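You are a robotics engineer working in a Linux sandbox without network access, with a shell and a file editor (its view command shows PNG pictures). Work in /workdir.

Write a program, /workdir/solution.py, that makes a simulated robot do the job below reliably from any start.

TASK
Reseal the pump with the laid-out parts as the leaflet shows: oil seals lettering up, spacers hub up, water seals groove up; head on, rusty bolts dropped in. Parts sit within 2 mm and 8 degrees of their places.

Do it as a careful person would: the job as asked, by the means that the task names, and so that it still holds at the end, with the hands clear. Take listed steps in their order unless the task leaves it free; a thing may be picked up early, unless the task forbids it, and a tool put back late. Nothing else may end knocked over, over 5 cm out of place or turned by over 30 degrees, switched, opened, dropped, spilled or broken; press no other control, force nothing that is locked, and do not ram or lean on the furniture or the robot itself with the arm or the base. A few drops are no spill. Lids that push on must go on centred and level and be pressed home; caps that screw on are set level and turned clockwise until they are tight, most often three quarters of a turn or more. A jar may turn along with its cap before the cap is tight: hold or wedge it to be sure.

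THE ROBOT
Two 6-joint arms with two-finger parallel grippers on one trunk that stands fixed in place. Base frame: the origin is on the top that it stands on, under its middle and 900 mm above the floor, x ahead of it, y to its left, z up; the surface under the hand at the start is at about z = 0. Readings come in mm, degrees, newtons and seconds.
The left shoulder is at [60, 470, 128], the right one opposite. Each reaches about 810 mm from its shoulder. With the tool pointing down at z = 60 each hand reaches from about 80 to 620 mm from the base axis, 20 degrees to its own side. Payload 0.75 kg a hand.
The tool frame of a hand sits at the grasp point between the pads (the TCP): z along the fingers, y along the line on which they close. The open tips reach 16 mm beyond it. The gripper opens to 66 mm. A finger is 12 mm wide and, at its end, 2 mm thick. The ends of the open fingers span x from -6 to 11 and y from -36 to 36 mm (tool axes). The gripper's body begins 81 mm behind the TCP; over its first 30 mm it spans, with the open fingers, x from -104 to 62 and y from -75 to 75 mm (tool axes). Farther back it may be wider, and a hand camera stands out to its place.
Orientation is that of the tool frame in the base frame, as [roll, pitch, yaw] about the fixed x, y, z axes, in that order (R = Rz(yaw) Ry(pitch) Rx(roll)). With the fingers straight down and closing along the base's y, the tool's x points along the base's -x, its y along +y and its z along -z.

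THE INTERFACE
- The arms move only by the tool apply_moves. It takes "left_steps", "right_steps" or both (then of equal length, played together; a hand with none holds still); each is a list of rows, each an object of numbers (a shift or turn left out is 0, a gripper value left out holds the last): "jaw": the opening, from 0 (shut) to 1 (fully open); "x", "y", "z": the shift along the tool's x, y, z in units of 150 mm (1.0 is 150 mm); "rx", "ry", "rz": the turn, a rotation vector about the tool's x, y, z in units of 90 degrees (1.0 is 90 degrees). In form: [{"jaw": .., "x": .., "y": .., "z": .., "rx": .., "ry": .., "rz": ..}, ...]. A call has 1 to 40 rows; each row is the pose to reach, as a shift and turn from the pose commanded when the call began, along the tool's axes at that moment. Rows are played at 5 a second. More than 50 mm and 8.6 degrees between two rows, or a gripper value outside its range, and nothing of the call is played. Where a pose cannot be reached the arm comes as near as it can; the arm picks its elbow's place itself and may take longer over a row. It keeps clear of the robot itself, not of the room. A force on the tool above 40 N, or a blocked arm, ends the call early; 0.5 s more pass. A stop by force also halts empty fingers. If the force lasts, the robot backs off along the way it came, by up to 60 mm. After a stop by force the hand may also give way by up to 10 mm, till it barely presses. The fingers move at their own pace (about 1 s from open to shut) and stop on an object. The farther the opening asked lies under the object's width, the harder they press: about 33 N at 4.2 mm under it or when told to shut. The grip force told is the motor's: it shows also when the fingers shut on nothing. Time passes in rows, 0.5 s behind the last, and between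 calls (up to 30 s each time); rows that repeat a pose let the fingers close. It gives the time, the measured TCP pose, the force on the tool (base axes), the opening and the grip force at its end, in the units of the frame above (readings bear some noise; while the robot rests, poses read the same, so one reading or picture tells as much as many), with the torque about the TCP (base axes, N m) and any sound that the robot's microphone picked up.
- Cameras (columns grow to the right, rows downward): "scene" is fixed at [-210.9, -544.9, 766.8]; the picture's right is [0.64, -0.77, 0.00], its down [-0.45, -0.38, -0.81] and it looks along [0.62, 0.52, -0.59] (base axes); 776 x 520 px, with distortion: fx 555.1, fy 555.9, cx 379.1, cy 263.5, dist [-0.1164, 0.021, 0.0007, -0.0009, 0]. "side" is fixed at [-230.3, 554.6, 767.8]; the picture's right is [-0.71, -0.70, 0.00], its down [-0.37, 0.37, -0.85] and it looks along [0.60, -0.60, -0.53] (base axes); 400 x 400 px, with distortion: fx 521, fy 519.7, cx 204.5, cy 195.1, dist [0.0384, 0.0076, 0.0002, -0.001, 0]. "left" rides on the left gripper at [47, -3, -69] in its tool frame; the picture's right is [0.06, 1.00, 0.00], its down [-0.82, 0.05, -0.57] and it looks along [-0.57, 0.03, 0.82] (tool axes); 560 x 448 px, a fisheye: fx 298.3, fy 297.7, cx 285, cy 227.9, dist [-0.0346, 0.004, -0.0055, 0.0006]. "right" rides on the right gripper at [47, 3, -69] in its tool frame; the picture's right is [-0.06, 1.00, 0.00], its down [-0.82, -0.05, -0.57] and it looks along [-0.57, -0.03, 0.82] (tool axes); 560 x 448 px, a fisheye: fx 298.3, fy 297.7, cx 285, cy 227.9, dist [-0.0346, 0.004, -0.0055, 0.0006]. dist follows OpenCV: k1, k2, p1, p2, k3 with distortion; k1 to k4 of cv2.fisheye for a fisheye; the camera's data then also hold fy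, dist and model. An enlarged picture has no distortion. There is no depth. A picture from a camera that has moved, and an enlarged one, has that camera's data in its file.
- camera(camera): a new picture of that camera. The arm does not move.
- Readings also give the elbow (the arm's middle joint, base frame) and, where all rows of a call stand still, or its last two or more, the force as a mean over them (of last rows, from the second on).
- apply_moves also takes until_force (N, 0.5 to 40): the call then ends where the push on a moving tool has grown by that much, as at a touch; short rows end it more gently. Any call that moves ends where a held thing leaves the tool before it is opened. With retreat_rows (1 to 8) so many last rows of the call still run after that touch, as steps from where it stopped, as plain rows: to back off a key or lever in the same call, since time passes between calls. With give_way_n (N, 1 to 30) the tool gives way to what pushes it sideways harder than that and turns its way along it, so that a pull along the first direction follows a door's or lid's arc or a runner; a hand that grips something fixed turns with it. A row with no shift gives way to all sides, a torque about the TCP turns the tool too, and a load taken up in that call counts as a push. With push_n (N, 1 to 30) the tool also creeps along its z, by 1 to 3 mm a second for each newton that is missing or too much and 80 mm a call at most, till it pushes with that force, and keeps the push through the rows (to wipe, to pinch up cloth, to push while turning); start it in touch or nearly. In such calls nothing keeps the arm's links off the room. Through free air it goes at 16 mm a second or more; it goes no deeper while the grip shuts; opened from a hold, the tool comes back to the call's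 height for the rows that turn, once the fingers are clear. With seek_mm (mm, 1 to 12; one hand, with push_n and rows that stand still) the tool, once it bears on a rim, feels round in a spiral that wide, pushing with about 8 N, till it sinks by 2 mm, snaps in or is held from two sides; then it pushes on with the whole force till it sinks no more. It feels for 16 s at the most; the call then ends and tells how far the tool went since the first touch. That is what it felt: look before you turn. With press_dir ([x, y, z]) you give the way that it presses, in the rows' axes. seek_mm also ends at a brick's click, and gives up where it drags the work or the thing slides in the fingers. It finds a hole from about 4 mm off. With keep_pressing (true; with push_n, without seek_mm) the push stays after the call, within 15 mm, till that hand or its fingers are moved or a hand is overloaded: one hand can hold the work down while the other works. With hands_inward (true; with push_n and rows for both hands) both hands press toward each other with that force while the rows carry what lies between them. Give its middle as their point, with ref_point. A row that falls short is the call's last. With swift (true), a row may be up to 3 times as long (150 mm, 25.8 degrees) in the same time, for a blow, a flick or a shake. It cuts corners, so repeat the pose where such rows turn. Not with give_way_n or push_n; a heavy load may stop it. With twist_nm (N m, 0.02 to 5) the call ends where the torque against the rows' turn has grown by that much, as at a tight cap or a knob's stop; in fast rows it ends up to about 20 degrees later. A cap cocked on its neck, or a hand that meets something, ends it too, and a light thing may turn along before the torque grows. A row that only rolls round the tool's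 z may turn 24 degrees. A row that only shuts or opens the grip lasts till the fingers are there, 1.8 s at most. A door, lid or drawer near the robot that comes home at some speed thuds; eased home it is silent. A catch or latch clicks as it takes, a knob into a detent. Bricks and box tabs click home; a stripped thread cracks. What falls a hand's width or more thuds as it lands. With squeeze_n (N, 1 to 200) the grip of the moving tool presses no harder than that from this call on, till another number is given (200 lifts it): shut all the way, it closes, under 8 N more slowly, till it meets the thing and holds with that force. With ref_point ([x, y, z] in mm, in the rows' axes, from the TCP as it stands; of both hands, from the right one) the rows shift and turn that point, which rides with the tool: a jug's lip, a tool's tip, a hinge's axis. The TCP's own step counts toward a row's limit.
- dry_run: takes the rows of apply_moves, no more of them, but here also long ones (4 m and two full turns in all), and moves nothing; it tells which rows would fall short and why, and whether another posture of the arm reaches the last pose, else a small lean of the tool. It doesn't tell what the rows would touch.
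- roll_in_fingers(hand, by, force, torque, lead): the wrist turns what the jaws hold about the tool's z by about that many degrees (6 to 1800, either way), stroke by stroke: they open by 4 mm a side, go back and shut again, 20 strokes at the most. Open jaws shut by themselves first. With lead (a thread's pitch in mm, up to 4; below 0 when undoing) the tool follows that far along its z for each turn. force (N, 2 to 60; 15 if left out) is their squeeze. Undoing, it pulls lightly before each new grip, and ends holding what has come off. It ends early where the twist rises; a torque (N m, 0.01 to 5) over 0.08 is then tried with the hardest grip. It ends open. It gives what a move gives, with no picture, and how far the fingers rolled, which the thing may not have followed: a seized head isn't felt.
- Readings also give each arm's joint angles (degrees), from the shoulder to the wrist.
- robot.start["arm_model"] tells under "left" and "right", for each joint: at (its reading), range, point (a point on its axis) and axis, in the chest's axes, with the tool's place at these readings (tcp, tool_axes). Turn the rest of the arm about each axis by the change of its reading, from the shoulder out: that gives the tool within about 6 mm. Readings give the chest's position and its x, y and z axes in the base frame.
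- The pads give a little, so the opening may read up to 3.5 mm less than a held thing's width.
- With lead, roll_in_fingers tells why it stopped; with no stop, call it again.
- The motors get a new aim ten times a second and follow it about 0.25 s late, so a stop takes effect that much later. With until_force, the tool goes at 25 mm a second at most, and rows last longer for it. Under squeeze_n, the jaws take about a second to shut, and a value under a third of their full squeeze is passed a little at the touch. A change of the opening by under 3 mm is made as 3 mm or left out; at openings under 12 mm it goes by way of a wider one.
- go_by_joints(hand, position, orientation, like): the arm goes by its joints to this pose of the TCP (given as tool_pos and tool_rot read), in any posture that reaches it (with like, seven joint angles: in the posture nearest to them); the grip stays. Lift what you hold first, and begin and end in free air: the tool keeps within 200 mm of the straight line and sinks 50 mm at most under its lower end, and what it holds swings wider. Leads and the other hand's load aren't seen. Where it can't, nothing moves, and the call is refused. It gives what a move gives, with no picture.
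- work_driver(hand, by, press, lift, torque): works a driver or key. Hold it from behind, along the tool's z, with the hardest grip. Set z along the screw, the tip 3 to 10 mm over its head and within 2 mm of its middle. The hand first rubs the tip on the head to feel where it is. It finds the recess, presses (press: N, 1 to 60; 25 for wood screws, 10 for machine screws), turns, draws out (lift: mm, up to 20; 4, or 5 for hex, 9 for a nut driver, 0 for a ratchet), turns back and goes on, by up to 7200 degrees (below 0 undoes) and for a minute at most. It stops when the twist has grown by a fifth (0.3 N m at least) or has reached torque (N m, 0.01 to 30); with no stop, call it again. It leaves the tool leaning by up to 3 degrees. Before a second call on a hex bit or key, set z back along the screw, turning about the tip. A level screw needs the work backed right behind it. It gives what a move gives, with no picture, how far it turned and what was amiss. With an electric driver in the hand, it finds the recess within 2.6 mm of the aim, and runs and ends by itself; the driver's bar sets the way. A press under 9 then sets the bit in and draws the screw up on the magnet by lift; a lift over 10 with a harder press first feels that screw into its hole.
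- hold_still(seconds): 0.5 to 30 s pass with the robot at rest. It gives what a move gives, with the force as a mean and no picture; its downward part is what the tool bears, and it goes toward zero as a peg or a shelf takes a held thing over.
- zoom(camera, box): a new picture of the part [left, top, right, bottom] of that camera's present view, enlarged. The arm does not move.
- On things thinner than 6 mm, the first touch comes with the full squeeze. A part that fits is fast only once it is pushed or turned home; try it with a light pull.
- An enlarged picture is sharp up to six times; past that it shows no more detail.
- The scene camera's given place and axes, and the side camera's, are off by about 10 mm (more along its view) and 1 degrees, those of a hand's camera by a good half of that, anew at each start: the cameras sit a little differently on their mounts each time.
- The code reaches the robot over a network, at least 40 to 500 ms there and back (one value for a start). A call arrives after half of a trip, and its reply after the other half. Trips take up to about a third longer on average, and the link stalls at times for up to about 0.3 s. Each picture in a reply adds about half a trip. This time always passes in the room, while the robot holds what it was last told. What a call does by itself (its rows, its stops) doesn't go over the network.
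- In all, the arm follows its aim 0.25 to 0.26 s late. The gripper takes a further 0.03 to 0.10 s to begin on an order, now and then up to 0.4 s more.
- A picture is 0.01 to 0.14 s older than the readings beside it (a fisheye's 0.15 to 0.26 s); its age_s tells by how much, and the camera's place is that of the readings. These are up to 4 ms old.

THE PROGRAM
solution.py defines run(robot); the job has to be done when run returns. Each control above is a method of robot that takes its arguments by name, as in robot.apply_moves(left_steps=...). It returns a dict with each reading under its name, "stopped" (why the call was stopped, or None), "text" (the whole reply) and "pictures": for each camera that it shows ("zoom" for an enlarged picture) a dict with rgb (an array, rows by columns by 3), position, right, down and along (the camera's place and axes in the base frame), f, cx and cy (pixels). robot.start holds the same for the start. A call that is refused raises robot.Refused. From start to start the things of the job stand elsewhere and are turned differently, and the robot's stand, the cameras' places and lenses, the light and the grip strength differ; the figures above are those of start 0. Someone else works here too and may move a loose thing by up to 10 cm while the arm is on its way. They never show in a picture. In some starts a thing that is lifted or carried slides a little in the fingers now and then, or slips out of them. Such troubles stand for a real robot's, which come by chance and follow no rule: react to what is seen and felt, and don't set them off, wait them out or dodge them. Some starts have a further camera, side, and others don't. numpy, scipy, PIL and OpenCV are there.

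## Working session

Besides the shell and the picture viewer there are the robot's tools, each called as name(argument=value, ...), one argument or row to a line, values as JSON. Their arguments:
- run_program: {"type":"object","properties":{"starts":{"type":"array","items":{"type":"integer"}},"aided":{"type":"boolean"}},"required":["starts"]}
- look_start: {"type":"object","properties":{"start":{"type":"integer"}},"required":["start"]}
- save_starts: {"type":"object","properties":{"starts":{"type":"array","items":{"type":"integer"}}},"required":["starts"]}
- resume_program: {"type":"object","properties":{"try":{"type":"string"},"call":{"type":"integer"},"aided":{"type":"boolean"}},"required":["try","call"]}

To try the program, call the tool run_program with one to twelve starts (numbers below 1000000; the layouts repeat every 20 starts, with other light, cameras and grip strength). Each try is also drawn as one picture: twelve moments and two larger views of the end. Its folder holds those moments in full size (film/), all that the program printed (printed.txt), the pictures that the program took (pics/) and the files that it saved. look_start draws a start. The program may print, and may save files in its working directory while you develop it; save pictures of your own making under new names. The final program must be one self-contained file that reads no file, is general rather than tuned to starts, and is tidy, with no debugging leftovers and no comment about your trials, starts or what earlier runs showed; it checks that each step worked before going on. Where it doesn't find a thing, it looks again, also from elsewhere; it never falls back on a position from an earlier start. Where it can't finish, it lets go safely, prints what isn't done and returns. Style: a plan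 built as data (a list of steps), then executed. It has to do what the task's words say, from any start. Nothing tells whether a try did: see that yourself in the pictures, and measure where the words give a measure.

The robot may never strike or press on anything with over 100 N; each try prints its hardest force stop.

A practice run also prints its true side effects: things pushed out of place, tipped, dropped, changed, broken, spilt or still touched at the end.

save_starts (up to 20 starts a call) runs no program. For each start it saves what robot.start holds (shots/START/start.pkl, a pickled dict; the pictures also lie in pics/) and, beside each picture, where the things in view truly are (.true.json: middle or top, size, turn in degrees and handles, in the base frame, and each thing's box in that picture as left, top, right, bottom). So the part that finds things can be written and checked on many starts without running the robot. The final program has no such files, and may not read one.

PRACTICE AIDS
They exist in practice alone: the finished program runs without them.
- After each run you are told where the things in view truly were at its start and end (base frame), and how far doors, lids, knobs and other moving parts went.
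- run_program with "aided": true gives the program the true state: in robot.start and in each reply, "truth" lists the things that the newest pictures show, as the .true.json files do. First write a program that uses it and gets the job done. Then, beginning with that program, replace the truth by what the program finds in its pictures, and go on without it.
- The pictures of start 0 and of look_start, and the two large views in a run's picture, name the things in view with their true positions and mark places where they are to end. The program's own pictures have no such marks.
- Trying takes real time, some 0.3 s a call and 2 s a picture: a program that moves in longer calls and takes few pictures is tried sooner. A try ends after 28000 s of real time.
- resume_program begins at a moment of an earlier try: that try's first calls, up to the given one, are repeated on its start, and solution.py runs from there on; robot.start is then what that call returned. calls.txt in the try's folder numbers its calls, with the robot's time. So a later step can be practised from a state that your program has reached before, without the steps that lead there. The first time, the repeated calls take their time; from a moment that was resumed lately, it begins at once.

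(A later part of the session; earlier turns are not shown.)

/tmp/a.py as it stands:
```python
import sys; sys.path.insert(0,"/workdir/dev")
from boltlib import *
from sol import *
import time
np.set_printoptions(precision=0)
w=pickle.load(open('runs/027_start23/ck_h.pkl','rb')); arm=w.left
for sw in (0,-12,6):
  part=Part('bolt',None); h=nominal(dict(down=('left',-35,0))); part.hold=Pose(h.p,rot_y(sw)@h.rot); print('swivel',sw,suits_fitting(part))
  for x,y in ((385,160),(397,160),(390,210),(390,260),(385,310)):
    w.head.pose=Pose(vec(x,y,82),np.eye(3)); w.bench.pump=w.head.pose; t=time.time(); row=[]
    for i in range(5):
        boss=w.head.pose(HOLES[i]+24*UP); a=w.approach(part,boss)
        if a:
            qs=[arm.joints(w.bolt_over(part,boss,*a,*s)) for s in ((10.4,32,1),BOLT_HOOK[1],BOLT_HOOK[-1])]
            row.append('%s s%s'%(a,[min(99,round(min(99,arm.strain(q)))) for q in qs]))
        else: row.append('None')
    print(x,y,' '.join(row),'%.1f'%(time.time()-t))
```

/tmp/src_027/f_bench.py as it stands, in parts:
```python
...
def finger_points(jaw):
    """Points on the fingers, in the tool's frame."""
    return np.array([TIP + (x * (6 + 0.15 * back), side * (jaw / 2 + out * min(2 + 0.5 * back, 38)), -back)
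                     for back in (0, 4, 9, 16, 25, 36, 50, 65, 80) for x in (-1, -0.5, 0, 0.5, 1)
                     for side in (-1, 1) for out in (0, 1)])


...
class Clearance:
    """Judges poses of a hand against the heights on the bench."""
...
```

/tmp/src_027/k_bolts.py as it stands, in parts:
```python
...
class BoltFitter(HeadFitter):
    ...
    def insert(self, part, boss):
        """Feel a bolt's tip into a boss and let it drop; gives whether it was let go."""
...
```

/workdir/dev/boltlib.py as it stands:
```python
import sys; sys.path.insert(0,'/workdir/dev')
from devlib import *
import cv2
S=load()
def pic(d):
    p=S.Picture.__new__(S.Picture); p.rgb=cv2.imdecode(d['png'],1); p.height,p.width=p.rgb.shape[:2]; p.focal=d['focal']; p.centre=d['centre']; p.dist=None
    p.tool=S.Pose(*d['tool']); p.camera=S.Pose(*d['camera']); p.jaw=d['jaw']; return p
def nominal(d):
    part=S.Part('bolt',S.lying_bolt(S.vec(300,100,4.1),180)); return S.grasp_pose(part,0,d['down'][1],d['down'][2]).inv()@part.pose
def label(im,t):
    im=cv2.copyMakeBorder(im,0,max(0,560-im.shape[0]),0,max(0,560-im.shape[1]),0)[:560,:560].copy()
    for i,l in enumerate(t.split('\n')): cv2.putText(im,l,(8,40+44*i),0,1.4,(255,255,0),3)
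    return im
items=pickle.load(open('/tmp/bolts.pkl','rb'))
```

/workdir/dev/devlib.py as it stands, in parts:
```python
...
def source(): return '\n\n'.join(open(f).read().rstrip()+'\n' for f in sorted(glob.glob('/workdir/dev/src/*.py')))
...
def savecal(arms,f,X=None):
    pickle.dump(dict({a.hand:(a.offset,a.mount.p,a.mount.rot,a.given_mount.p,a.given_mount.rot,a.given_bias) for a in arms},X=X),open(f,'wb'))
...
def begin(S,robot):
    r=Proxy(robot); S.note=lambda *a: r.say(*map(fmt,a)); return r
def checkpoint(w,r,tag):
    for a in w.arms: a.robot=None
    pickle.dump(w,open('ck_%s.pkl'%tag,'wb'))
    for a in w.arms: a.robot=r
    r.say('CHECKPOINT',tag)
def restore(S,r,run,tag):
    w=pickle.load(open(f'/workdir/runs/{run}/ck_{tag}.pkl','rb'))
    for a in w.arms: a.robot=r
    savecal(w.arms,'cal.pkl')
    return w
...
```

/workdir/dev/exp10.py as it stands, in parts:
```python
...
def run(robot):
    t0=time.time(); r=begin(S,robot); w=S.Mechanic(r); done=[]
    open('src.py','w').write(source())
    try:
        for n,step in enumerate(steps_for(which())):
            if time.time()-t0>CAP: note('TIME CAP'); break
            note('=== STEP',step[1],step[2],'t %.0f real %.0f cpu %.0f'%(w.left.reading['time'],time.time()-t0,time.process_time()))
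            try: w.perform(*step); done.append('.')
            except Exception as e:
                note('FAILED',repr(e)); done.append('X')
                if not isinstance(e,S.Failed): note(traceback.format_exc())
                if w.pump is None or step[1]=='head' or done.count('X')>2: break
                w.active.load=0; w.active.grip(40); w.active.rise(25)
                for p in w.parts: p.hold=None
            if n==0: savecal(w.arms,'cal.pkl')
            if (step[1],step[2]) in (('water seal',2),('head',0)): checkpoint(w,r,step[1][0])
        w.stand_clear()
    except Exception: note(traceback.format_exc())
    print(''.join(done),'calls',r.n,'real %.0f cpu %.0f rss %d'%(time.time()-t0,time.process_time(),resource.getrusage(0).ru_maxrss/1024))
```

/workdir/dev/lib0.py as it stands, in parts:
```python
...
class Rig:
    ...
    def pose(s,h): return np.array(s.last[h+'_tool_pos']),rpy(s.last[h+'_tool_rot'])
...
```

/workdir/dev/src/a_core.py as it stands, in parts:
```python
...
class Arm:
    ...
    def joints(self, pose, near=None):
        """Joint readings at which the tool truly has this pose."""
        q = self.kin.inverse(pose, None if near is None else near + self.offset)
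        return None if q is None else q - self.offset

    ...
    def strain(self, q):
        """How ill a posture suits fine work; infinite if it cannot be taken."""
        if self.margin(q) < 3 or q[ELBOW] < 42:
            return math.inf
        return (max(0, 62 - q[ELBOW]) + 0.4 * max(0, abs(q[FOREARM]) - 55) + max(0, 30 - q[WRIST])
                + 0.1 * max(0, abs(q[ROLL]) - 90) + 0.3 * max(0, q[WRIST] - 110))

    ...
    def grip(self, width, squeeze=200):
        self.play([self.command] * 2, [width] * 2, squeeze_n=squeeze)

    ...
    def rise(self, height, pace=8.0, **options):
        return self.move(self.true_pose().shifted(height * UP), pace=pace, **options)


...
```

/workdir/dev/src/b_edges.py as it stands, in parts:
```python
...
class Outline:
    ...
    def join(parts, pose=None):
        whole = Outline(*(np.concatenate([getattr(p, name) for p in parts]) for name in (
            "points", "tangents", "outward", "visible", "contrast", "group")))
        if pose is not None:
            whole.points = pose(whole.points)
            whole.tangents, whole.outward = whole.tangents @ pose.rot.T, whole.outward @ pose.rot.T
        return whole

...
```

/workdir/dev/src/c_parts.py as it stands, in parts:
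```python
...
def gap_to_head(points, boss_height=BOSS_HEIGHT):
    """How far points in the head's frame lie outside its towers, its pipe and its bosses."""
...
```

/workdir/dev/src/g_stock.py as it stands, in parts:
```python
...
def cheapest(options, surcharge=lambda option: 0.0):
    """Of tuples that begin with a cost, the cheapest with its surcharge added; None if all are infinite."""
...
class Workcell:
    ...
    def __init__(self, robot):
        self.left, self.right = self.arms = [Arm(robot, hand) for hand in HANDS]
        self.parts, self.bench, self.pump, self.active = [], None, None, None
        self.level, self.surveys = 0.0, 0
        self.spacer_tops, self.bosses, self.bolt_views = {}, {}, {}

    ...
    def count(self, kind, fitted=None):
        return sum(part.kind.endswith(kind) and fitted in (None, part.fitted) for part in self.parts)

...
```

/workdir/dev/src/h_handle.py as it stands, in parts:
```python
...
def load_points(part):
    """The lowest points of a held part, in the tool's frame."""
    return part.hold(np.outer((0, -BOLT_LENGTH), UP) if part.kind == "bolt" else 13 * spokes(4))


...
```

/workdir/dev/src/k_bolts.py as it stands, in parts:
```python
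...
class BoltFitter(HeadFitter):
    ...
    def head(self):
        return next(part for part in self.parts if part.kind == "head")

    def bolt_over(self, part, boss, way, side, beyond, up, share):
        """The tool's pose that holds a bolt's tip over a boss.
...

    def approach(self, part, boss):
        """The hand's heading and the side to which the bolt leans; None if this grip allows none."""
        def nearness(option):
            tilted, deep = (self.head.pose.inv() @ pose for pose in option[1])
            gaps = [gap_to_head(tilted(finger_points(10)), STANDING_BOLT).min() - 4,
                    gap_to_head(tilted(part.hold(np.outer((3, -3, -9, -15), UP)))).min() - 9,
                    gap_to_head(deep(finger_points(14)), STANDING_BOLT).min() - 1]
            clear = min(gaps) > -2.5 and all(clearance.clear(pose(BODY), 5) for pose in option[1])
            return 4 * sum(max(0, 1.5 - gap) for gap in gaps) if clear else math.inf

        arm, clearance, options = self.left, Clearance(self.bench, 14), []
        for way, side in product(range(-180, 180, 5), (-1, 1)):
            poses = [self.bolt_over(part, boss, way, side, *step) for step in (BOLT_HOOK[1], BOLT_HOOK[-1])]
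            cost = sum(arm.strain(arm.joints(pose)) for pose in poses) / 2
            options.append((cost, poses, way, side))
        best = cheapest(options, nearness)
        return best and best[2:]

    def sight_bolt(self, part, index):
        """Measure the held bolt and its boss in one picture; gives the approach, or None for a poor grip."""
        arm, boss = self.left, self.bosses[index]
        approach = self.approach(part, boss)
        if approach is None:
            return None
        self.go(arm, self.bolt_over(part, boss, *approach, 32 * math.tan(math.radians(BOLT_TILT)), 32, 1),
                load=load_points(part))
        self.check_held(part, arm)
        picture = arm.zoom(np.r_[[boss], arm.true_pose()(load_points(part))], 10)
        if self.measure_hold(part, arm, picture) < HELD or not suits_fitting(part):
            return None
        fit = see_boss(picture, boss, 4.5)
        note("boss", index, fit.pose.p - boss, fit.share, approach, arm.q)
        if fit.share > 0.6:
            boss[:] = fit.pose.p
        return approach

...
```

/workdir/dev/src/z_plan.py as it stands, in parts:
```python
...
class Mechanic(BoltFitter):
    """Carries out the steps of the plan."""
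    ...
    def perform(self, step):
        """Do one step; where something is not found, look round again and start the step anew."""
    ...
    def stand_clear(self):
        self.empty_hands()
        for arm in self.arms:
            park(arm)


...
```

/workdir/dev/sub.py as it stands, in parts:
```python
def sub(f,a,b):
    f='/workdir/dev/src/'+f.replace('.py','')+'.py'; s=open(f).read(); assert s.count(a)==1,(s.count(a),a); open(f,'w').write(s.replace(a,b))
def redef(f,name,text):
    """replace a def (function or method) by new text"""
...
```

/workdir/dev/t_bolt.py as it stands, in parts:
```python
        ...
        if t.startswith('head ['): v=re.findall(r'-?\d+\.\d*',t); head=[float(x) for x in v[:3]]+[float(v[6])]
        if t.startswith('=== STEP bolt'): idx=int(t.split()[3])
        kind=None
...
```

```bash
cd /workdir; for r in runs/02[67]_*; do grep -h -A3 "down .* -\(35\|40\|45\) " $r/out.txt | grep -E "down|hold bolt|not held" | cut -c1-150 | sed "s|^|${r##*/} |"; done | head -70
```

```text
026_start1 [100] down [0.51 0.91 0.97] -40 0
026_start1 [105] put down [199.96 -50.34  -0.93] [ 2.03  2.33 -1.74]
026_start16 [68] down [1.5  0.47 1.83] -40 -15
026_start16 [204] down [-0.08 -0.97 -0.07] -40 0
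026_start16 [209] put down [164.45 -50.9   -1.19] [ 1.53  2.78 -0.63]
027_start20 [132] down [0.22 0.18 1.3 ] left -148.89 -35 0
027_start20 [135] hold bolt [ 4.8   0.45 13.72] [-0.12 -0.05  0.11] 0.75 0.51 jaw 8.90
027_start20 [138] hold bolt [ 4.85  0.3  13.61] [ 0.04 -0.15 -0.11] 0.10 0.63 jaw 8.90
027_start20 [251] down [-0.12 -0.55  0.55] left -1.03 -35 0
027_start20 [254] hold bolt [ 4.45  0.05 12.52] [ 0.   -0.45 -0.43] 12.48 0.53 jaw 8.90
027_start20 [264] down [-0.63 -1.23 -0.14] left -1.62 -35 0
027_start20 [267] hold bolt [ 4.52  0.94 12.59] [ 0.33  0.44 -0.33] 2.17 0.46 jaw 8.90
027_start20 [269] put down [219.43 120.24   3.48] [ 1.6  -0.25 -1.01]
027_start20 [276] down [-0.18 -2.4   0.45] left 0.54 -35 0
027_start20 [279] hold bolt [ 3.19  0.77 14.21] [-1.15  0.27  1.04] 1.86 0.55 jaw 8.90
027_start20 [281] hold bolt [ 3.32  0.21 13.83] [ 0.12 -0.57 -0.37] 1.34 0.65 jaw 8.90
027_start20 [294] down [-0.64 -1.62 -0.31] left 1.95 -35 0
027_start20 [297] hold bolt [ 4.11  0.36 12.33] [ 0.3  -0.14 -0.13] 0.41 0.66 jaw 8.90
027_start20 [300] hold bolt [ 4.25  0.29 11.94] [ 0.13 -0.06 -0.39] 0.22 0.65 jaw 8.90
027_start20 [333] down [-0.12 -1.68  0.09] left 31.34 -35 0
027_start20 [336] hold bolt [ 2.81  0.5  13.65] [-0.98 -0.    0.54] 2.08 0.65 jaw 8.90
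027_start20 [339] hold bolt [ 2.97  0.38 13.34] [ 0.16 -0.12 -0.31] 1.02 0.71 jaw 8.90
027_start20 [374] down [-0.26 -1.99  1.27] left -28.78 -35 0
027_start20 [377] hold bolt [ 5.64  0.36 12.74] [-0.21 -0.14 -0.27] 1.77 0.53 jaw 8.90
027_start20 [379] hold bolt [ 5.63  0.35 12.72] [-0.02 -0.01 -0.02] 0.79 0.66 jaw 8.90
027_start21 [69] down [0.63 0.28 0.5 ] left -30 -35 0
027_start21 [74] put down [199.06 -43.17   1.23] [ 2.92 -4.7   1.33]
027_start21 [122] down [0.66 0.29 0.71] right -40 0 0
027_start21 [127] put down [199.66 -50.55   1.23] [ 2.33  2.55 -1.13]
027_start21 [155] down [-0.27 -0.52  0.95] right -40 0 0
027_start21 [160] put down [200.41 -49.83   1.23] [ 1.59  1.82 -1.06]
027_start22 [541] down [ 0.37 -0.38  0.19] left -147.55 -35 0
027_start22 [544] hold bolt [ 5.02  0.36 12.55] [ 0.45 -0.14 -0.2 ] 0.72 0.45 jaw 8.90
027_start22 [546] put down [222.46  27.33   5.54] [ 0.04 -0.64 -0.42]
027_start22 [553] down [ 0.5  -0.73 -0.04] left -118.61 -35 0
027_start22 [556] hold bolt [ 4.99  0.47 12.43] [-0.32 -0.03  0.35] 0.27 0.50 jaw 8.90
027_start22 [558] put down [221.7   28.11   5.54] [ 0.8  -1.43 -0.76]
027_start22 [565] down [ 0.11 -1.41 -0.15] left -119.68 -35 0
027_start22 [568] hold bolt [ 6.36  0.19 11.  ] [ 0.38 -0.31 -0.33] 1.03 0.59 jaw 8.90
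027_start22 [574] down [ 0.9  -1.08  0.12] left -121.19 -35 0
027_start22 [577] hold bolt [ 4.04 -0.05 13.15] [-1.05 -0.55  1.4 ] 1.11 0.34 jaw 8.90
027_start22 [579] put down [221.48  28.09   5.54] [ 1.03 -1.42 -0.57]
027_start22 [585] down [ 0.84 -1.65  0.33] left -120.52 -35 0
027_start22 [588] hold bolt [ 5.08  0.65 11.97] [-0.56  0.15  0.09] 10.90 0.57 jaw 8.70
027_start22 [591] hold bolt [ 5.47  0.25 12.21] [ 0.39 -0.4   0.24] 9.66 0.48 jaw 8.70
027_start22 [644] down [-0.34 -1.15  0.93] left -21.46 -35 0
027_start22 [647] hold bolt [ 5.49  0.17 12.67] [-0.39 -0.33 -0.01] 0.65 0.53 jaw 8.70
027_start22 [649] hold bolt [ 5.47  0.29 12.78] [-0.02  0.11  0.12] 0.31 0.65 jaw 8.70
027_start22 [762] down [ 1.47 -1.58  2.16] left -0.19 -35 0
027_start22 [765] hold bolt [ 7.55  0.77 12.53] [-0.39  0.27  0.08] 0.81 0.48 jaw 8.90
027_start22 [767] put down [435.64  49.31   5.54] [ 1.39 -1.29 -0.3 ]
027_start22 [774] down [ 0.67 -2.41  2.11] left 0.53 -35 0
027_start22 [777] hold bolt [ 6.    1.   13.91] [-1.13  0.5   0.93] 0.97 0.44 jaw 8.90
027_start22 [779] put down [436.14  49.89   5.54] [ 0.89 -1.89  0.09]
027_start22 [788] down [ 0.45 -0.49  1.96] left 0.80 -35 0
027_start22 [791] hold bolt [ 6.11  0.19 13.9 ] [-0.27 -0.31  0.34] 0.79 0.48 jaw 8.70
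027_start22 [793] put down [435.52  49.71   5.54] [ 1.5  -1.71  0.  ]
027_start22 [800] down [ 1.94 -1.14  2.08] left 0.26 -35 0
027_start22 [803] hold bolt [ 5.84 -0.25 13.61] [-1.98 -0.75  1.18] 1.35 0.38 jaw 8.70
027_start22 [805] put down [434.58  49.58   5.54] [ 2.45 -1.58 -0.32]
027_start22 [812] down [ 1.41 -1.42  2.26] left -2.05 -35 0
027_start22 [815] hold bolt [ 7.68  0.08 12.57] [ 0.15 -0.42 -0.52] 0.67 0.58 jaw 8.90
027_start22 [818] hold bolt [ 7.84  0.62 12.38] [ 0.16  0.54 -0.19] 0.07 0.58 jaw 8.90
027_start23 [207] down [ 0.61 -0.58  0.  ] right -40 0 0
027_start23 [212] put down [152.21 -49.64  -1.6 ] [ 1.78  1.57 -1.6 ]
027_start23 [455] down [0.28 0.12 1.33] left -149.44 -35 0
027_start23 [458] hold bolt [ 3.88  0.55 14.19] [-1.36  0.05  0.71] 0.17 0.64 jaw 9.00
027_start23 [461] hold bolt [ 4.    0.51 14.06] [ 0.11 -0.04 -0.12] 0.15 0.74 jaw 9.00
027_start23 [580] down [-0.5  -1.67  0.5 ] left -15.16 -35 0
027_start23 [583] hold bolt [ 4.14  0.52 12.52] [-0.28  0.02 -0.16] 0.80 0.68 jaw 8.70
```

```bash
cd /workdir; grep -n "0.12 \* abs(lean)" -r /tmp/src_027 dev/src; grep -n "FITTING_LEANS =" -r /tmp/src_027 dev/src; cat dev/sub.py; diff /tmp/src_027/k_bolts.py dev/src/k_bolts.py | head -5; cat /tmp/src_027/k_bolts.py
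```

```text
/tmp/src_027/h_handle.py:49:            cost = arm.strain(arm.joints(pose)) + 0.12 * abs(lean) * (leans is not FITTING_LEANS["bolt"]) + 0.7 * abs(roll)
dev/src/h_handle.py:49:            cost = arm.strain(arm.joints(pose)) + 0.12 * abs(lean) * (leans is not FITTING_LEANS["bolt"]) + 0.7 * abs(roll)
/tmp/src_027/h_handle.py:7:FITTING_LEANS = {"ring": range(-10, 6, 5), "bolt": (-45, -40, -35)}
dev/src/h_handle.py:7:FITTING_LEANS = {"ring": range(-10, 6, 5), "bolt": (-45, -40, -35)}
def sub(f,a,b):
    f='/workdir/dev/src/'+f.replace('.py','')+'.py'; s=open(f).read(); assert s.count(a)==1,(s.count(a),a); open(f,'w').write(s.replace(a,b))
def redef(f,name,text):
    """replace a def (function or method) by new text"""
    import re
    f='/workdir/dev/src/'+f.replace('.py','')+'.py'; L=open(f).read().split('\n')
    i=[k for k,l in enumerate(L) if re.match(r'\s*def %s\('%name,l)]; assert len(i)==1,(name,i); i=i[0]
    ind=len(L[i])-len(L[i].lstrip()); j=i+1
    while j<len(L) and (not L[j].strip() or len(L[j])-len(L[j].lstrip())>ind): j+=1
    while not L[j-1].strip(): j-=1
    open(f,'w').write('\n'.join(L[:i]+(text.strip('\n').split('\n') if text.strip() else [])+L[j+(not text.strip()):]))
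2a3,8
> BOLT_TILT = 18.0
> # The way of a bolt's tip into a boss: mm toward its low side, mm up, share of the tilt.
> BOLT_HOOK = [(-2.2, -3, 1), (1.5, -4, 1), (1.0, -5, 0.5), (0, -7, 0), (0, -11, 0)]
> STANDING_BOLT = BOSS_HEIGHT + 16
# ---------------------------------------------------------------- dropping the bolts in

class BoltFitter(HeadFitter):
    """Drops bolts into the head's bosses."""

    def upright_way(self, part, boss):
        """The turn about its axis at which the left hand best holds a bolt upright over a boss."""
        arm, clearance, options = self.left, Clearance(self.bench, 18), []
        for way in range(0, 360, 10):
            poses = [Pose(boss + (BOLT_LENGTH + z) * UP, rot_z(way)) @ part.hold.inv() for z in (10, -12)]
            options.append((sum(arm.strain(arm.joints(pose)) for pose in poses) / 2, poses[1], way))
        best = cheapest(options, lambda option: clearance.cost(option[1]))
        if best is None:
            raise Failed("the hand cannot hold a bolt over its hole")
        return best[2]

    def insert(self, part, boss):
        """Feel a bolt's tip into a boss and let it drop; gives whether it was let go."""
        arm, way = self.left, self.upright_way(part, boss)

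        def tip_at(point):
            return Pose(point + BOLT_LENGTH * UP, rot_z(way)) @ part.hold.inv()

        aside = unit(-tip_at(boss).rot[:, 2] * [1, 1, 0])
        self.go(arm, tip_at(boss - 16 * aside + 42 * UP), load=load_points(part))
        picture = arm.zoom(np.r_[[boss], arm.true_pose()(load_points(part))], 9)
        if self.measure_hold(part, arm, picture) < HELD or not suits_fitting(part):
            self.put_down(part, arm)
            return False
        fit = see_boss(picture, Pose(boss, LEVEL))
        note("boss", fit.pose.p - boss, fit.share, "aside", heading(aside), arm.q)
        if fit.share > 0.4:
            boss = fit.pose.p
        tip = part.hold(-BOLT_LENGTH * UP)
        arm.move(tip_at(boss + 40 * UP), tip_at(boss + 12 * UP), tip_at(boss + 5 * UP), pace=6)
        for offset in np.r_[[0 * UP, 0 * UP], 0.9 * spokes(5)]:
            arm.align(tip, boss + offset, 0.4)
            arm.lower(tip, boss[2] - 6, 1.5, rest=2)
            note("tip", offset, arm.true_pose()(tip) - boss)
            arm.zoom(np.r_[[boss], arm.true_pose()(load_points(part))], 9)
            if arm.true_pose()(tip)[2] < boss[2] - 3.5:
                break
            arm.lower(tip, boss[2] + 5)
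        else:
            arm.rise(30)
            return False
        arm.move(tip_at(boss + offset - 12 * UP), pace=2.5)
        note("deep", arm.true_pose()(tip) - boss)
        arm.grip(18)
        part.hold = None
        arm.move(arm.true_pose().shifted(20 * UP + 10 * aside), pace=6)
        return True

    def drop_bolt(self, part, index):
        head = next(part for part in self.parts if part.kind == "head")
        boss = head.pose(HOLES[index] + BOSS_HEIGHT * UP)
        for _ in range(5):
            if part.hold is None:
                self.fetch(part)
            if self.insert(part, boss):
                fit = see_standing_bolt(self.left.zoom(boss + 10 * UP, 22), boss)
                note("RESULT bolt", fit.pose.p - boss, fit.share)
                part.pose = fit.pose
                return
        raise Failed("the bolt does not go into its hole")
```

```bash
cd /workdir; cat > /tmp/e.py <<'E'
import sys; sys.path.insert(0,'/workdir/dev')
from sub import *
sub('k_bolts','''STANDING_BOLT = BOSS_HEIGHT + 16
''','''BOLT_SIGHT = (10, 32, 1)
STANDING_BOLT = BOSS_HEIGHT + 16
''')
redef('k_bolts','approach','''
    def approach(self, part, boss):
        """The hand's heading and the side to which the bolt leans; None if this grip allows none."""
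        def nearness(option):
            poses = option[1]
            tilted, deep = (self.head.pose.inv() @ pose for pose in poses[1:])
            gaps = [gap_to_head(tilted(finger_points(10)), STANDING_BOLT).min() - 4,
                    gap_to_head(tilted(part.hold(np.outer((3, -3, -9, -15), UP)))).min() - 9,
                    gap_to_head(deep(finger_points(14)), STANDING_BOLT).min() - 1]
            clear = min(gaps) > -3.7 and all(clearance.clear(pose(BODY), 5) for pose in poses)
            return 4 * sum(max(0, 1.5 - gap) for gap in gaps) if clear else math.inf

        arm, clearance, options = self.left, Clearance(self.bench, 14), []
        for way, side in product(range(-180, 180, 5), (-1, 1)):
            poses = [self.bolt_over(part, boss, way, side, *step) for step in (BOLT_SIGHT, BOLT_HOOK[1], BOLT_HOOK[-1])]
            options.append((0.5 * sum(arm.strain(arm.joints(pose)) for pose in poses), poses, way, side))
        best = cheapest(options, nearness)
        return best and best[2:]
''')
sub('k_bolts','''        self.go(arm, self.bolt_over(part, boss, *approach, 32 * math.tan(math.radians(BOLT_TILT)), 32, 1),
                load=load_points(part))
''','''        self.go(arm, self.bolt_over(part, boss, *approach, *BOLT_SIGHT), load=load_points(part))
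''')
E
python /tmp/e.py; python /tmp/a.py
```

```text
swivel 0 True
385 160 (20, -1) s[2, 0, 0] (-125, 1) s[0, 0, 0] (40, 1) s[0, 0, 0] (50, 1) s[0, 0, 0] (40, 1) s[0, 0, 0] 0.6
397 160 (20, -1) s[4, 0, 0] (-120, 1) s[0, 0, 0] (40, 1) s[0, 0, 0] (50, 1) s[0, 0, 0] (40, 1) s[0, 0, 0] 0.5
390 210 (-120, 1) s[4, 0, 0] (-80, 1) s[1, 2, 3] (50, 1) s[0, 0, 0] (50, 1) s[0, 0, 0] (40, 1) s[0, 1, 0] 0.6
390 260 (-120, 1) s[0, 0, 0] (-75, 1) s[1, 1, 3] (50, 1) s[0, 0, 0] (55, 1) s[0, 0, 0] (45, 1) s[0, 1, 0] 0.6
385 310 (20, -1) s[0, 1, 3] (-80, 1) s[0, 0, 1] (50, 1) s[0, 0, 0] (60, 1) s[0, 0, 0] (45, 1) s[1, 2, 0] 0.7
swivel -12 True
385 160 (-125, 1) s[13, 4, 3] (-135, 1) s[7, 1, 0] (45, 1) s[2, 2, 0] (55, 1) s[0, 0, 0] (50, 1) s[1, 1, 0] 0.5
397 160 (-125, 1) s[20, 10, 3] (-130, 1) s[6, 0, 0] (45, 1) s[2, 2, 1] (55, 1) s[1, 1, 0] (50, 1) s[1, 1, 0] 0.5
390 210 (-125, 1) s[5, 2, 2] (-65, 1) s[9, 11, 14] (60, 1) s[0, 0, 0] (55, 1) s[1, 1, 0] (60, 1) s[0, 0, 0] 0.5
390 260 (-130, 1) s[4, 0, 0] (-50, 1) s[11, 14, 18] (60, 1) s[0, 0, 0] (55, 1) s[2, 2, 0] (60, 1) s[0, 0, 0] 0.6
385 310 (60, -1) s[0, 0, 0] (-55, 1) s[8, 9, 12] (60, 1) s[0, 0, 0] (55, 1) s[3, 3, 1] (60, 1) s[1, 1, 0] 0.6
swivel 6 True
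385 160 (20, -1) s[7, 1, 0] (-120, 1) s[0, 0, 0] (25, 1) s[0, 0, 0] (35, 1) s[0, 0, 0] (30, 1) s[0, 0, 0] 0.7
397 160 (20, -1) s[10, 1, 0] (-115, 1) s[0, 0, 0] (25, 1) s[0, 0, 0] (35, 1) s[0, 0, 0] (30, 1) s[0, 0, 0] 0.6
390 210 (-115, 1) s[3, 0, 0] (-120, 1) s[0, 0, 0] (30, 1) s[0, 0, 0] (40, 1) s[0, 0, 0] (35, 1) s[0, 0, 0] 0.7
390 260 (-120, 1) s[0, 0, 0] (-115, 1) s[0, 0, 0] (35, 1) s[0, 0, 0] (50, 1) s[0, 0, 0] (40, 1) s[0, 0, 0] 0.7
385 310 (-120, 1) s[0, 0, 0] (-110, 1) s[0, 0, 0] (40, 1) s[0, 0, 0] (55, 1) s[0, 0, 0] (40, 1) s[0, 1, 0] 0.8
```

```bash
cd /workdir; grep -H CHECKPOINT runs/027_*/out.txt; grep -H "RESULT head" runs/027_*/out.txt | tail -20
cat > dev/exp11.py <<'E'
import sys; sys.path.insert(0,'/workdir/dev')
from devlib import *
import resource, traceback
S=load()
from sol import *
note=lambda *a: S.note(*a)
CAP=60*60
RESUME=None
def run(robot):
    t0=time.time(); r=begin(S,robot); done=[]; steps=PLAN
    if RESUME:
        w=restore(S,r,*RESUME[:2]); steps=PLAN[RESUME[2]:]
        for k in ('spacer_tops','bosses','bolt_views'): w.__dict__.setdefault(k,{})
    else: w=S.Mechanic(r)
    open('src.py','w').write(source())
    try:
        for n,step in enumerate(steps):
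            if time.time()-t0>CAP: note('TIME CAP'); break
            note('=== STEP',step.name,'t %.0f real %.0f cpu %.0f'%(w.left.reading['time'],time.time()-t0,time.process_time()))
            try: w.perform(step); done.append('.')
            except Exception as e:
                note('FAILED',repr(e)); done.append('X')
                if not isinstance(e,S.Failed): note(traceback.format_exc())
                if w.pump is None or step.kind in ('head',None) or done.count('X')>2: break
                w.active.load=0; w.active.grip(40); w.active.rise(25)
                for p in w.parts: p.hold=None
            if n==0: savecal(w.arms,'cal.pkl')
            if PLAN.index(step) in (8,9,14): checkpoint(w,r,{8:'w',9:'h',14:'b'}[PLAN.index(step)])
        w.stand_clear()
    except Exception: note(traceback.format_exc())
    print(''.join(done),'calls',r.n,'real %.0f cpu %.0f rss %d'%(time.time()-t0,time.process_time(),resource.getrusage(0).ru_maxrss/1024))
E
```

```text
runs/027_start20/out.txt:[110] CHECKPOINT h
runs/027_start22/out.txt:[473] CHECKPOINT w
runs/027_start22/out.txt:[523] CHECKPOINT h
runs/027_start23/out.txt:[382] CHECKPOINT w
runs/027_start23/out.txt:[436] CHECKPOINT h
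runs/027_start24/out.txt:[384] CHECKPOINT w
runs/027_start24/out.txt:[432] CHECKPOINT h
runs/027_start25/out.txt:[355] CHECKPOINT w
runs/027_start25/out.txt:[458] CHECKPOINT h
runs/027_start26/out.txt:[401] CHECKPOINT w
runs/027_start26/out.txt:[440] CHECKPOINT h
runs/027_start27/out.txt:[711] CHECKPOINT w
runs/027_start33/out.txt:[122] CHECKPOINT h
runs/027_start25/out.txt:[458] RESULT head [ 0.64 -0.64 -1.03] [ 0.03 -0.04 -0.07]
runs/027_start26/out.txt:[403] RESULT head [ 158.38 -195.88  -81.92] [-0.03 -0.03  9.6 ]
runs/027_start26/out.txt:[419] RESULT head [-230.03 -158.12  -82.8 ] [  -0.01   -0.15 -119.93]
runs/027_start26/out.txt:[440] RESULT head [-1.22 -0.17 -0.98] [-0.02 -0.03  0.29]
runs/027_start27/out.txt:[714] RESULT head [ 152.   -163.1   -83.34] [  0.1    0.03 169.59]
runs/027_start27/out.txt:[732] RESULT head [-222.33 -154.37  -82.67] [-0.01 -0.09 56.98]
runs/027_start27/out.txt:[768] RESULT head [ 3.51 -1.73  6.9 ] [ 0.02 -0.05 -6.  ]
runs/027_start27/out.txt:[810] RESULT head [-3.86 -4.27 12.68] [-0.02 -0.06 -2.78]
runs/027_start33/out.txt:[65] RESULT head [ 162.02 -173.94  -83.47] [ -0.01  -0.04 154.02]
runs/027_start33/out.txt:[85] RESULT head [-241.19 -271.55  -82.34] [-0.01 -0.15 17.53]
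runs/027_start33/out.txt:[100] RESULT head [-227.78 -158.39  -82.49] [ -0.15  -0.02 157.42]
runs/027_start33/out.txt:[122] RESULT head [-1.81  0.79 -1.53] [ 0.   -0.1   0.23]
runs/027_start36/out.txt:[65] RESULT head [ 175.79 -250.66  -80.88] [  -0.02   -0.01 -100.1 ]
runs/027_start36/out.txt:[90] RESULT head [-242.67 -151.81  -82.22] [   0.08   -0.03 -149.86]
runs/027_start36/out.txt:[124] RESULT head [ 3.33 -2.26  3.98] [0.01 0.   3.59]
runs/027_start36/out.txt:[157] RESULT head [ 3.25 -0.69  6.31] [ 0.04 -0.01 -6.54]
runs/027_start36/out.txt:[193] RESULT head [-0.16  0.42  4.76] [ 0.08 -0.01 -7.62]
runs/027_start36/out.txt:[234] RESULT head [ 4.21 -3.41  4.25] [ 0.04 -0.04 -6.87]
runs/027_start36/out.txt:[273] RESULT head [8.22 5.72 5.09] [ 0.07 -0.02  2.25]
runs/027_start36/out.txt:[307] RESULT head [ 2.3  -2.3   4.32] [0.09 0.   6.27]
```

```bash
cd /workdir; sed "s/^RESUME=None/RESUME=('027_start24','h',10)/" dev/exp11.py > solution.py; sed -n '431,434p' runs/027_start24/calls.txt | cut -c1-200
```

```text
431 865.5 s apply_moves
432 865.6 s zoom
433 870.3 s apply_moves
434 870.4 s zoom
```

resume_program(
  try="027_start24",
  call=432,
)

```text
start 24: the program ran to its end; ended at 1484 s after 283 calls; force stops 0; side effects: none; picture: runs/028_start24/film.png
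truly, at the start (base frame, mm): oil seal middle [503.0, 139.0, 2.0], turned -124.0 degrees; oil seal middle [526.0, -23.0, 2.0], turned -17.0 degrees; oil seal middle [306.0, -132.0, 2.0], turned 90.0 degrees; clean brass spacer middle [410.0, -167.0, 4.0], turned 95.0 degrees; clean brass spacer middle [458.0, 103.0, 4.0], turned 89.0 degrees; scuffed brass spacer middle [300.0, 70.0, 4.0], turned -90.0 degrees; water seal middle [235.0, -158.0, 3.0], turned -61.0 degrees; water seal middle [344.0, 131.0, 3.0], turned -89.0 degrees; water seal middle [267.0, -81.0, 4.0], turned -110.0 degrees; brass pump head middle [490.0, 40.0, 24.0], turned 0.0 degrees; rusty bolt middle [443.0, -18.0, 4.0], turned -9.0 degrees; rusty bolt middle [385.0, 88.0, 4.0], turned 13.0 degrees; rusty bolt middle [275.0, 31.0, 4.0], turned -175.0 degrees; rusty bolt middle [219.0, 59.0, 4.0], turned -100.0 degrees; rusty bolt middle [227.0, -28.0, 4.0], turned -90.0 degrees; right pump plunger middle [390.0, 230.0, 84.0], slid to -3.5 (shut -4.0, open 4.0)
truly, at the end (base frame, mm): oil seal middle [390.0, 230.0, 84.0], turned 145.0 degrees; oil seal middle [390.0, 260.0, 84.0], turned -168.0 degrees; clean brass spacer middle [390.0, 290.0, 91.0], turned -140.0 degrees; scuffed brass spacer middle [390.0, 230.0, 91.0], turned -35.0 degrees; water seal middle [390.0, 290.0, 97.0], turned 33.0 degrees; water seal middle [390.0, 230.0, 97.0], turned 176.0 degrees; water seal middle [390.0, 260.0, 97.0], turned -42.0 degrees; brass pump head middle [390.0, 261.0, 106.0], turned -90.0 degrees; rusty bolt middle [368.0, 260.0, 92.0], turned 11.0 degrees; rusty bolt middle [335.0, 208.0, 12.0], turned 153.0 degrees; rusty bolt middle [412.0, 315.0, 92.0], turned -124.0 degrees; rusty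 bolt middle [412.0, 206.0, 92.0], turned -124.0 degrees; rusty bolt middle [368.0, 314.0, 92.0], turned 56.0 degrees; valve plug middle [390.0, 291.0, 133.0], turned -90.0 degrees; valve plug middle [390.0, 261.0, 133.0], turned -90.0 degrees; left pump plunger middle [390.0, 290.0, 83.0], slid to -4.2 (shut -4.0, open 4.0)
truly, parts that move: right pump plunger slides from -4 (shut) to 4 (open) mm: -3.5 at the start, -4.2 to -3.5 on the way, -4.2 at the end; left pump plunger slides from -4 (shut) to 4 (open) mm: -0 at the start, -4.2 to -0 on the way, -4.2 at the end; torn carton flap turns from 0 (shut) to 120 (open) degrees: -0 at the start, -0 to -0 on the way, -0 at the end; middle pump plunger slides from -4 (shut) to 4 (open) mm: 3.5 at the start, -4.2 to 3.5 on the way, -4.2 at the end
..X... calls 283 real 1268 cpu 20 rss 290
```

```bash
cd /workdir; cut -c1-190 runs/028_start24/out.txt; ls runs/028_start24 | head -20
```

```text
[0] === STEP bolt in boss 1 t 866 real 0 cpu 1
[2] relocate bolt [210.71  40.89   4.46] [-1.76 -2.5  -0.53] 86.74 0.68
[4] down [-0.26 -0.14 -0.05] left 79.88 -35 0
[8] hold bolt [ 3.8   0.41 12.5 ] [-0.49 -0.09 -0.12] 0.93 0.62 jaw 8.80
[8] boss 0 [ 0.12  0.41 -0.07] 0.90 [-120 1] [ 16.46  32.81  66.92  48.86 104.31  89.41]
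[11] tip [  0.07   0.84 -12.27]
[12] shank 1.00 0.00
[16] standing [-2.09 -2.05  8.9 ] 10.20 0.56 face 1.00 neck 0.22 slant 33.78
[16] RESULT bolt 0 10.20
[16] === STEP bolt in boss 2 t 899 real 76 cpu 2
[18] relocate bolt [251.82  30.13   4.19] [-4.3  0.9 -0.8] 86.41 0.71
[20] down [ 0.81 -1.05  0.41] left 4.65 -35 0
[24] hold bolt [ 4.27  0.32 12.18] [-0.76 -0.18 -0.33] 0.99 0.69 jaw 8.80
[24] boss 1 [-0.05  0.53 -0.12] 0.90 [-125 1] [  5.82  30.41  70.76  40.85 113.95  76.4 ]
[26] tip [ -0.24   0.56 -11.35]
[27] shank 1.00 0.00
[31] standing [-0.89 -0.26 11.2 ] 9.34 0.86 face 1.00 neck 0.89 slant 33.79
[31] RESULT bolt 1 9.34
[31] === STEP bolt in boss 3 t 937 real 152 cpu 3
[33] relocate bolt [397.45  92.16   3.58] [ 0.85  2.64 -1.41] 86.62 0.82
[35] down [-0.68  0.93 -0.64] left 12.62 15 0
[40] put down [401.42  53.31   3.42] [ 1.92 -1.87 -0.63]
[45] relocate bolt [398.62  53.07   3.38] [-2.8  -0.24 -0.04] 87.01 0.68
[47] down [ 0.44  0.46 -0.1 ] left 30.39 -35 0
[52] hold bolt [ 4.12  0.53 11.83] [-1.    0.03 -0.14] 1.64 0.70 jaw 8.80
[52] boss 2 [ 0.46 -2.15  0.06] 1.00 [45 1] [ 67.09   7.07 107.49 -53.29  81.53 -40.35]
[58] tip [ 1.15 -3.98  1.8 ]
[59] shank 0.33 0.33
[62] hold bolt [ 4.06  0.68 11.92] [-0.05  0.14  0.09] 1.65 0.65 jaw 8.80
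[62] boss 2 [-0.25  0.49 -0.03] 0.83 [50 1] [ 67.02   8.83 104.15 -51.33  84.43 -38.52]
[64] tip [ 0.14 -3.66  1.43]
[65] shank 0.33 0.33
[68] hold bolt [ 4.17  0.69 12.04] [0.1  0.01 0.12] 1.52 0.66 jaw 8.80
[68] boss 2 [ 0.44 -0.23  0.01] 0.90 [50 1] [ 67.32   9.68 104.03 -52.48  85.5  -37.74]
[70] tip [ 0.15 -2.46  0.99]
[71] shank 0.83 0.00
[74] hold bolt [ 4.01  0.46 11.79] [-0.16 -0.23 -0.25] 0.68 0.45 jaw 8.80
[74] boss 2 [ 0.03 -0.35 -0.01] 1.00 [50 1] [ 67.68  10.25 104.27 -53.36  86.15 -36.62]
[78] tip [ 0.45 -2.53  0.84]
[79] shank 0.33 0.00
[82] hold bolt [ 4.34  0.61 12.33] [0.33 0.15 0.55] 1.75 0.70 jaw 8.80
[82] boss 2 [ 0.09  0.27 -0.06] 0.93 [65 1] [ 66.18  18.51  92.45 -48.45  98.31 -31.72]
[88] tip [ 0.7  -1.81  0.4 ]
[89] shank 1.00 0.00
[92] hold bolt [ 4.37  0.62 12.52] [0.04 0.01 0.18] 1.30 0.70 jaw 8.80
[92] boss 2 [-0.06  0.01 -0.04] 0.92 [55 1] [ 68.03  14.33  99.78 -52.98  92.04 -34.11]
[97] tip [ 0.3  -2.14  1.3 ]
[98] shank 0.67 0.00
[101] hold bolt [ 3.76  0.56 12.54] [-0.61 -0.06  0.02] 0.88 0.72 jaw 8.80
[101] boss 2 [ 0.11 -0.12 -0.02] 0.93 [55 1] [ 67.88  15.24  98.97 -53.25  93.14 -34.47]
[106] tip [ 0.07 -1.74  0.73]
[107] shank 1.00 0.00
[110] hold bolt [ 3.85  0.31 12.39] [ 0.09 -0.25 -0.15] 0.57 0.56 jaw 8.80
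[110] boss 2 [-0.08  0.2  -0.07] 0.92 [55 1] [ 68.17  15.24  99.42 -53.85  93.22 -33.72]
[113] tip [ 0.44 -1.58  0.4 ]
[114] shank 1.00 0.00
[117] hold bolt [ 4.04  0.64 12.53] [0.2  0.33 0.14] 1.62 0.68 jaw 8.80
[117] boss 2 [-0.   -0.25 -0.04] 0.93 [55 1] [ 68.11  15.51  99.42 -54.2   93.55 -33.38]
[119] tip [ 0.09 -1.68  0.26]
[120] shank 0.83 0.00
[123] hold bolt [ 4.07  0.58 12.77] [ 0.03 -0.06  0.24] 0.55 0.71 jaw 8.80
[123] boss 2 [ 0.3   0.2  -0.04] 0.92 [65 1] [ 67.1   21.86  90.82 -51.46 102.38 -30.41]
[125] tip [ 0.37 -2.18  1.06]
[126] shank 0.67 0.00
[127] FAILED Failed('the bolt does not go into its hole')
[129] === STEP bolt in boss 4 t 1129 real 697 cpu 7
[132] relocate bolt [222.28 -43.69   4.77] [-1.72 -0.72 -0.22] 86.00 0.85
[138] down [1.58 2.9  0.63] right 90.12 0 0
[142] put down [216.96  34.25   3.42] [ 4.09  1.84 -0.9 ]
[147] relocate bolt [214.63  33.89   3.67] [-2.33 -0.36  0.26] 87.59 0.63
[150] down [ 0.37 -2.03  1.17] left 1.97 -35 0
[154] hold bolt [ 3.85  0.62 12.63] [-1.57  0.12 -0.63] 1.93 0.67 jaw 8.80
[154] boss 3 [ 0.77 -1.73  0.04] 1.00 [65 1] [ 58.18   1.66 114.56 -49.22  88.63 -32.84]
[156] tip [ -0.45  -0.76 -10.66]
[157] shank 1.00 0.00
[161] standing [ 0.32  2.17 10.92] 11.03 0.80 face 1.00 neck 1.00 slant 33.90
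[161] RESULT bolt 3 11.03
[161] === STEP bolt in boss 5 t 1201 real 804 cpu 8
[164] relocate bolt [396.61  50.61   3.38] [-2.   -2.46  0.  ] 87.00 0.00
[164] LOST the bolt is not where it lay
[206] spacers []
[206] stock [[oil seal [387.32 260.58  82.37]] [oil seal [387.45 230.21  82.18]] [head [387.42 260.01 103.47]] [water seal [387.64 290.06  94.96]] [water seal [387.65 229.91  94.72]] [water 
[209] relocate bolt [450.84 -19.03   5.63] [-3.76  2.5   0.64] 87.92 0.72
[214] down [-0.68  0.21  0.18] right 351.10 -25 6
[218] put down [422.06  25.76   3.42] [ 4.48  0.99 -1.75]
[223] relocate bolt [422.94  29.28   3.3 ] [ 0.88  3.52 -0.11] 84.28 0.47
[229] down [ 0.46  0.05 -0.11] left -118.45 -35 0
[233] hold bolt [ 5.88  0.61 13.1 ] [1.61 0.11 0.77] 3.32 0.66 jaw 8.40
[233] boss 4 [ 0.13 -2.4   0.05] 0.92 [40 1] [ 62.74  -5.27 120.75 -54.53  72.66 -45.14]
[235] tip [  0.25   0.79 -11.12]
[236] shank 1.00 0.00
[240] standing [ 1.16  2.3  11.08] 11.29 0.83 face 1.00 neck 0.22 slant 35.85
[240] RESULT bolt 4 11.29
[240] CHECKPOINT b
[240] === STEP all bolts down t 1375 real 1073 cpu 18
[243] standing [-0.93 -0.18 11.13] 9.15 0.84 face 1.00 neck 0.22 slant 33.55
[245] standing [-0.42  0.89 12.94] 9.32 0.94 face 1.00 neck 0.89 slant 33.72
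[248] standing [ 0.21  1.82 10.93] 10.53 0.78 face 1.00 neck 0.89 slant 33.67
[250] standing [ 1.44  2.41 11.09] 11.77 0.81 face 1.00 neck 0.22 slant 35.40
[250] STANDING [[0 9.15] [1 9.32] [3 10.53] [4 11.77]]
[251] standing [ 0.24  1.28 13.21] 11.58 0.91 face 1.00 neck 0.11 slant 35.36
[257] took head left 25.20 [ 0.44 -0.04  0.02]
[266] standing [-1.15  1.8   2.84] -1.45 0.89 face 1.00 neck 0.00 slant 31.42
[268] standing [-0.8   2.61  3.05] -2.35 0.97 face 1.00 neck 0.00 slant 31.47
[271] standing [-2.02  0.92  3.18] 0.14 0.70 face 1.00 neck 0.00 slant 31.46
[273] standing [-1.16  2.27  3.15] 0.87 0.94 face 1.00 neck 0.00 slant 33.06
[273] STANDING [[0 0.00] [1 0.00] [3 0.00] [4 0.00]]
[274] standing [-1.08  2.31  3.  ] 0.87 0.92 face 1.00 neck 0.00 slant 33.06
[276] standing [-2.4   0.16  4.94] 0.52 0.66 face 1.00 neck 0.00 slant 31.57
[279] standing [-0.65  2.43  3.04] -2.39 0.97 face 1.00 neck 0.00 slant 31.11
[281] standing [-1.12  1.7   2.74] -1.50 0.89 face 1.00 neck 0.00 slant 31.09
cal.pkl
calls.txt
ck_b.pkl
film
film.png
log.pkl
out.txt
pics
printed.txt
solution.py
src.py
```

```bash
cd /workdir; cat dev/multi.py; python dev/multi.py 4 0.6 028_start24:8,12,52,59,62,65,71,89,98,126,154,157 && echo ok
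```

```text
import sys; sys.path.insert(0,'/workdir/dev')
from devlib import *
import cv2
cols,sc=int(sys.argv[1]),float(sys.argv[2]); ims=[]
for a in sys.argv[3:]:
    run,sel=a.split(':'); L=readlog(run); ns=[]
    for s in sel.split(','):
        b=s.split('-'); ns+=range(int(b[0]),min(int(b[-1])+1,len(L)))
    for n in ns:
        if L[n][2].get('pictures') and n:
            im=gam(list(dec(L[n][2])['pictures'].values())[0]['rgb']).copy()
            im=cv2.copyMakeBorder(im,0,max(0,560-im.shape[0]),0,max(0,560-im.shape[1]),0)[:560,:560].copy()
            cv2.putText(im,run.split('start')[1]+':'+str(n),(8,34),0,1.2,(0,80,255),3); ims.append(im)
show(ims,'/tmp/m.png',cols,sc)
ok
```

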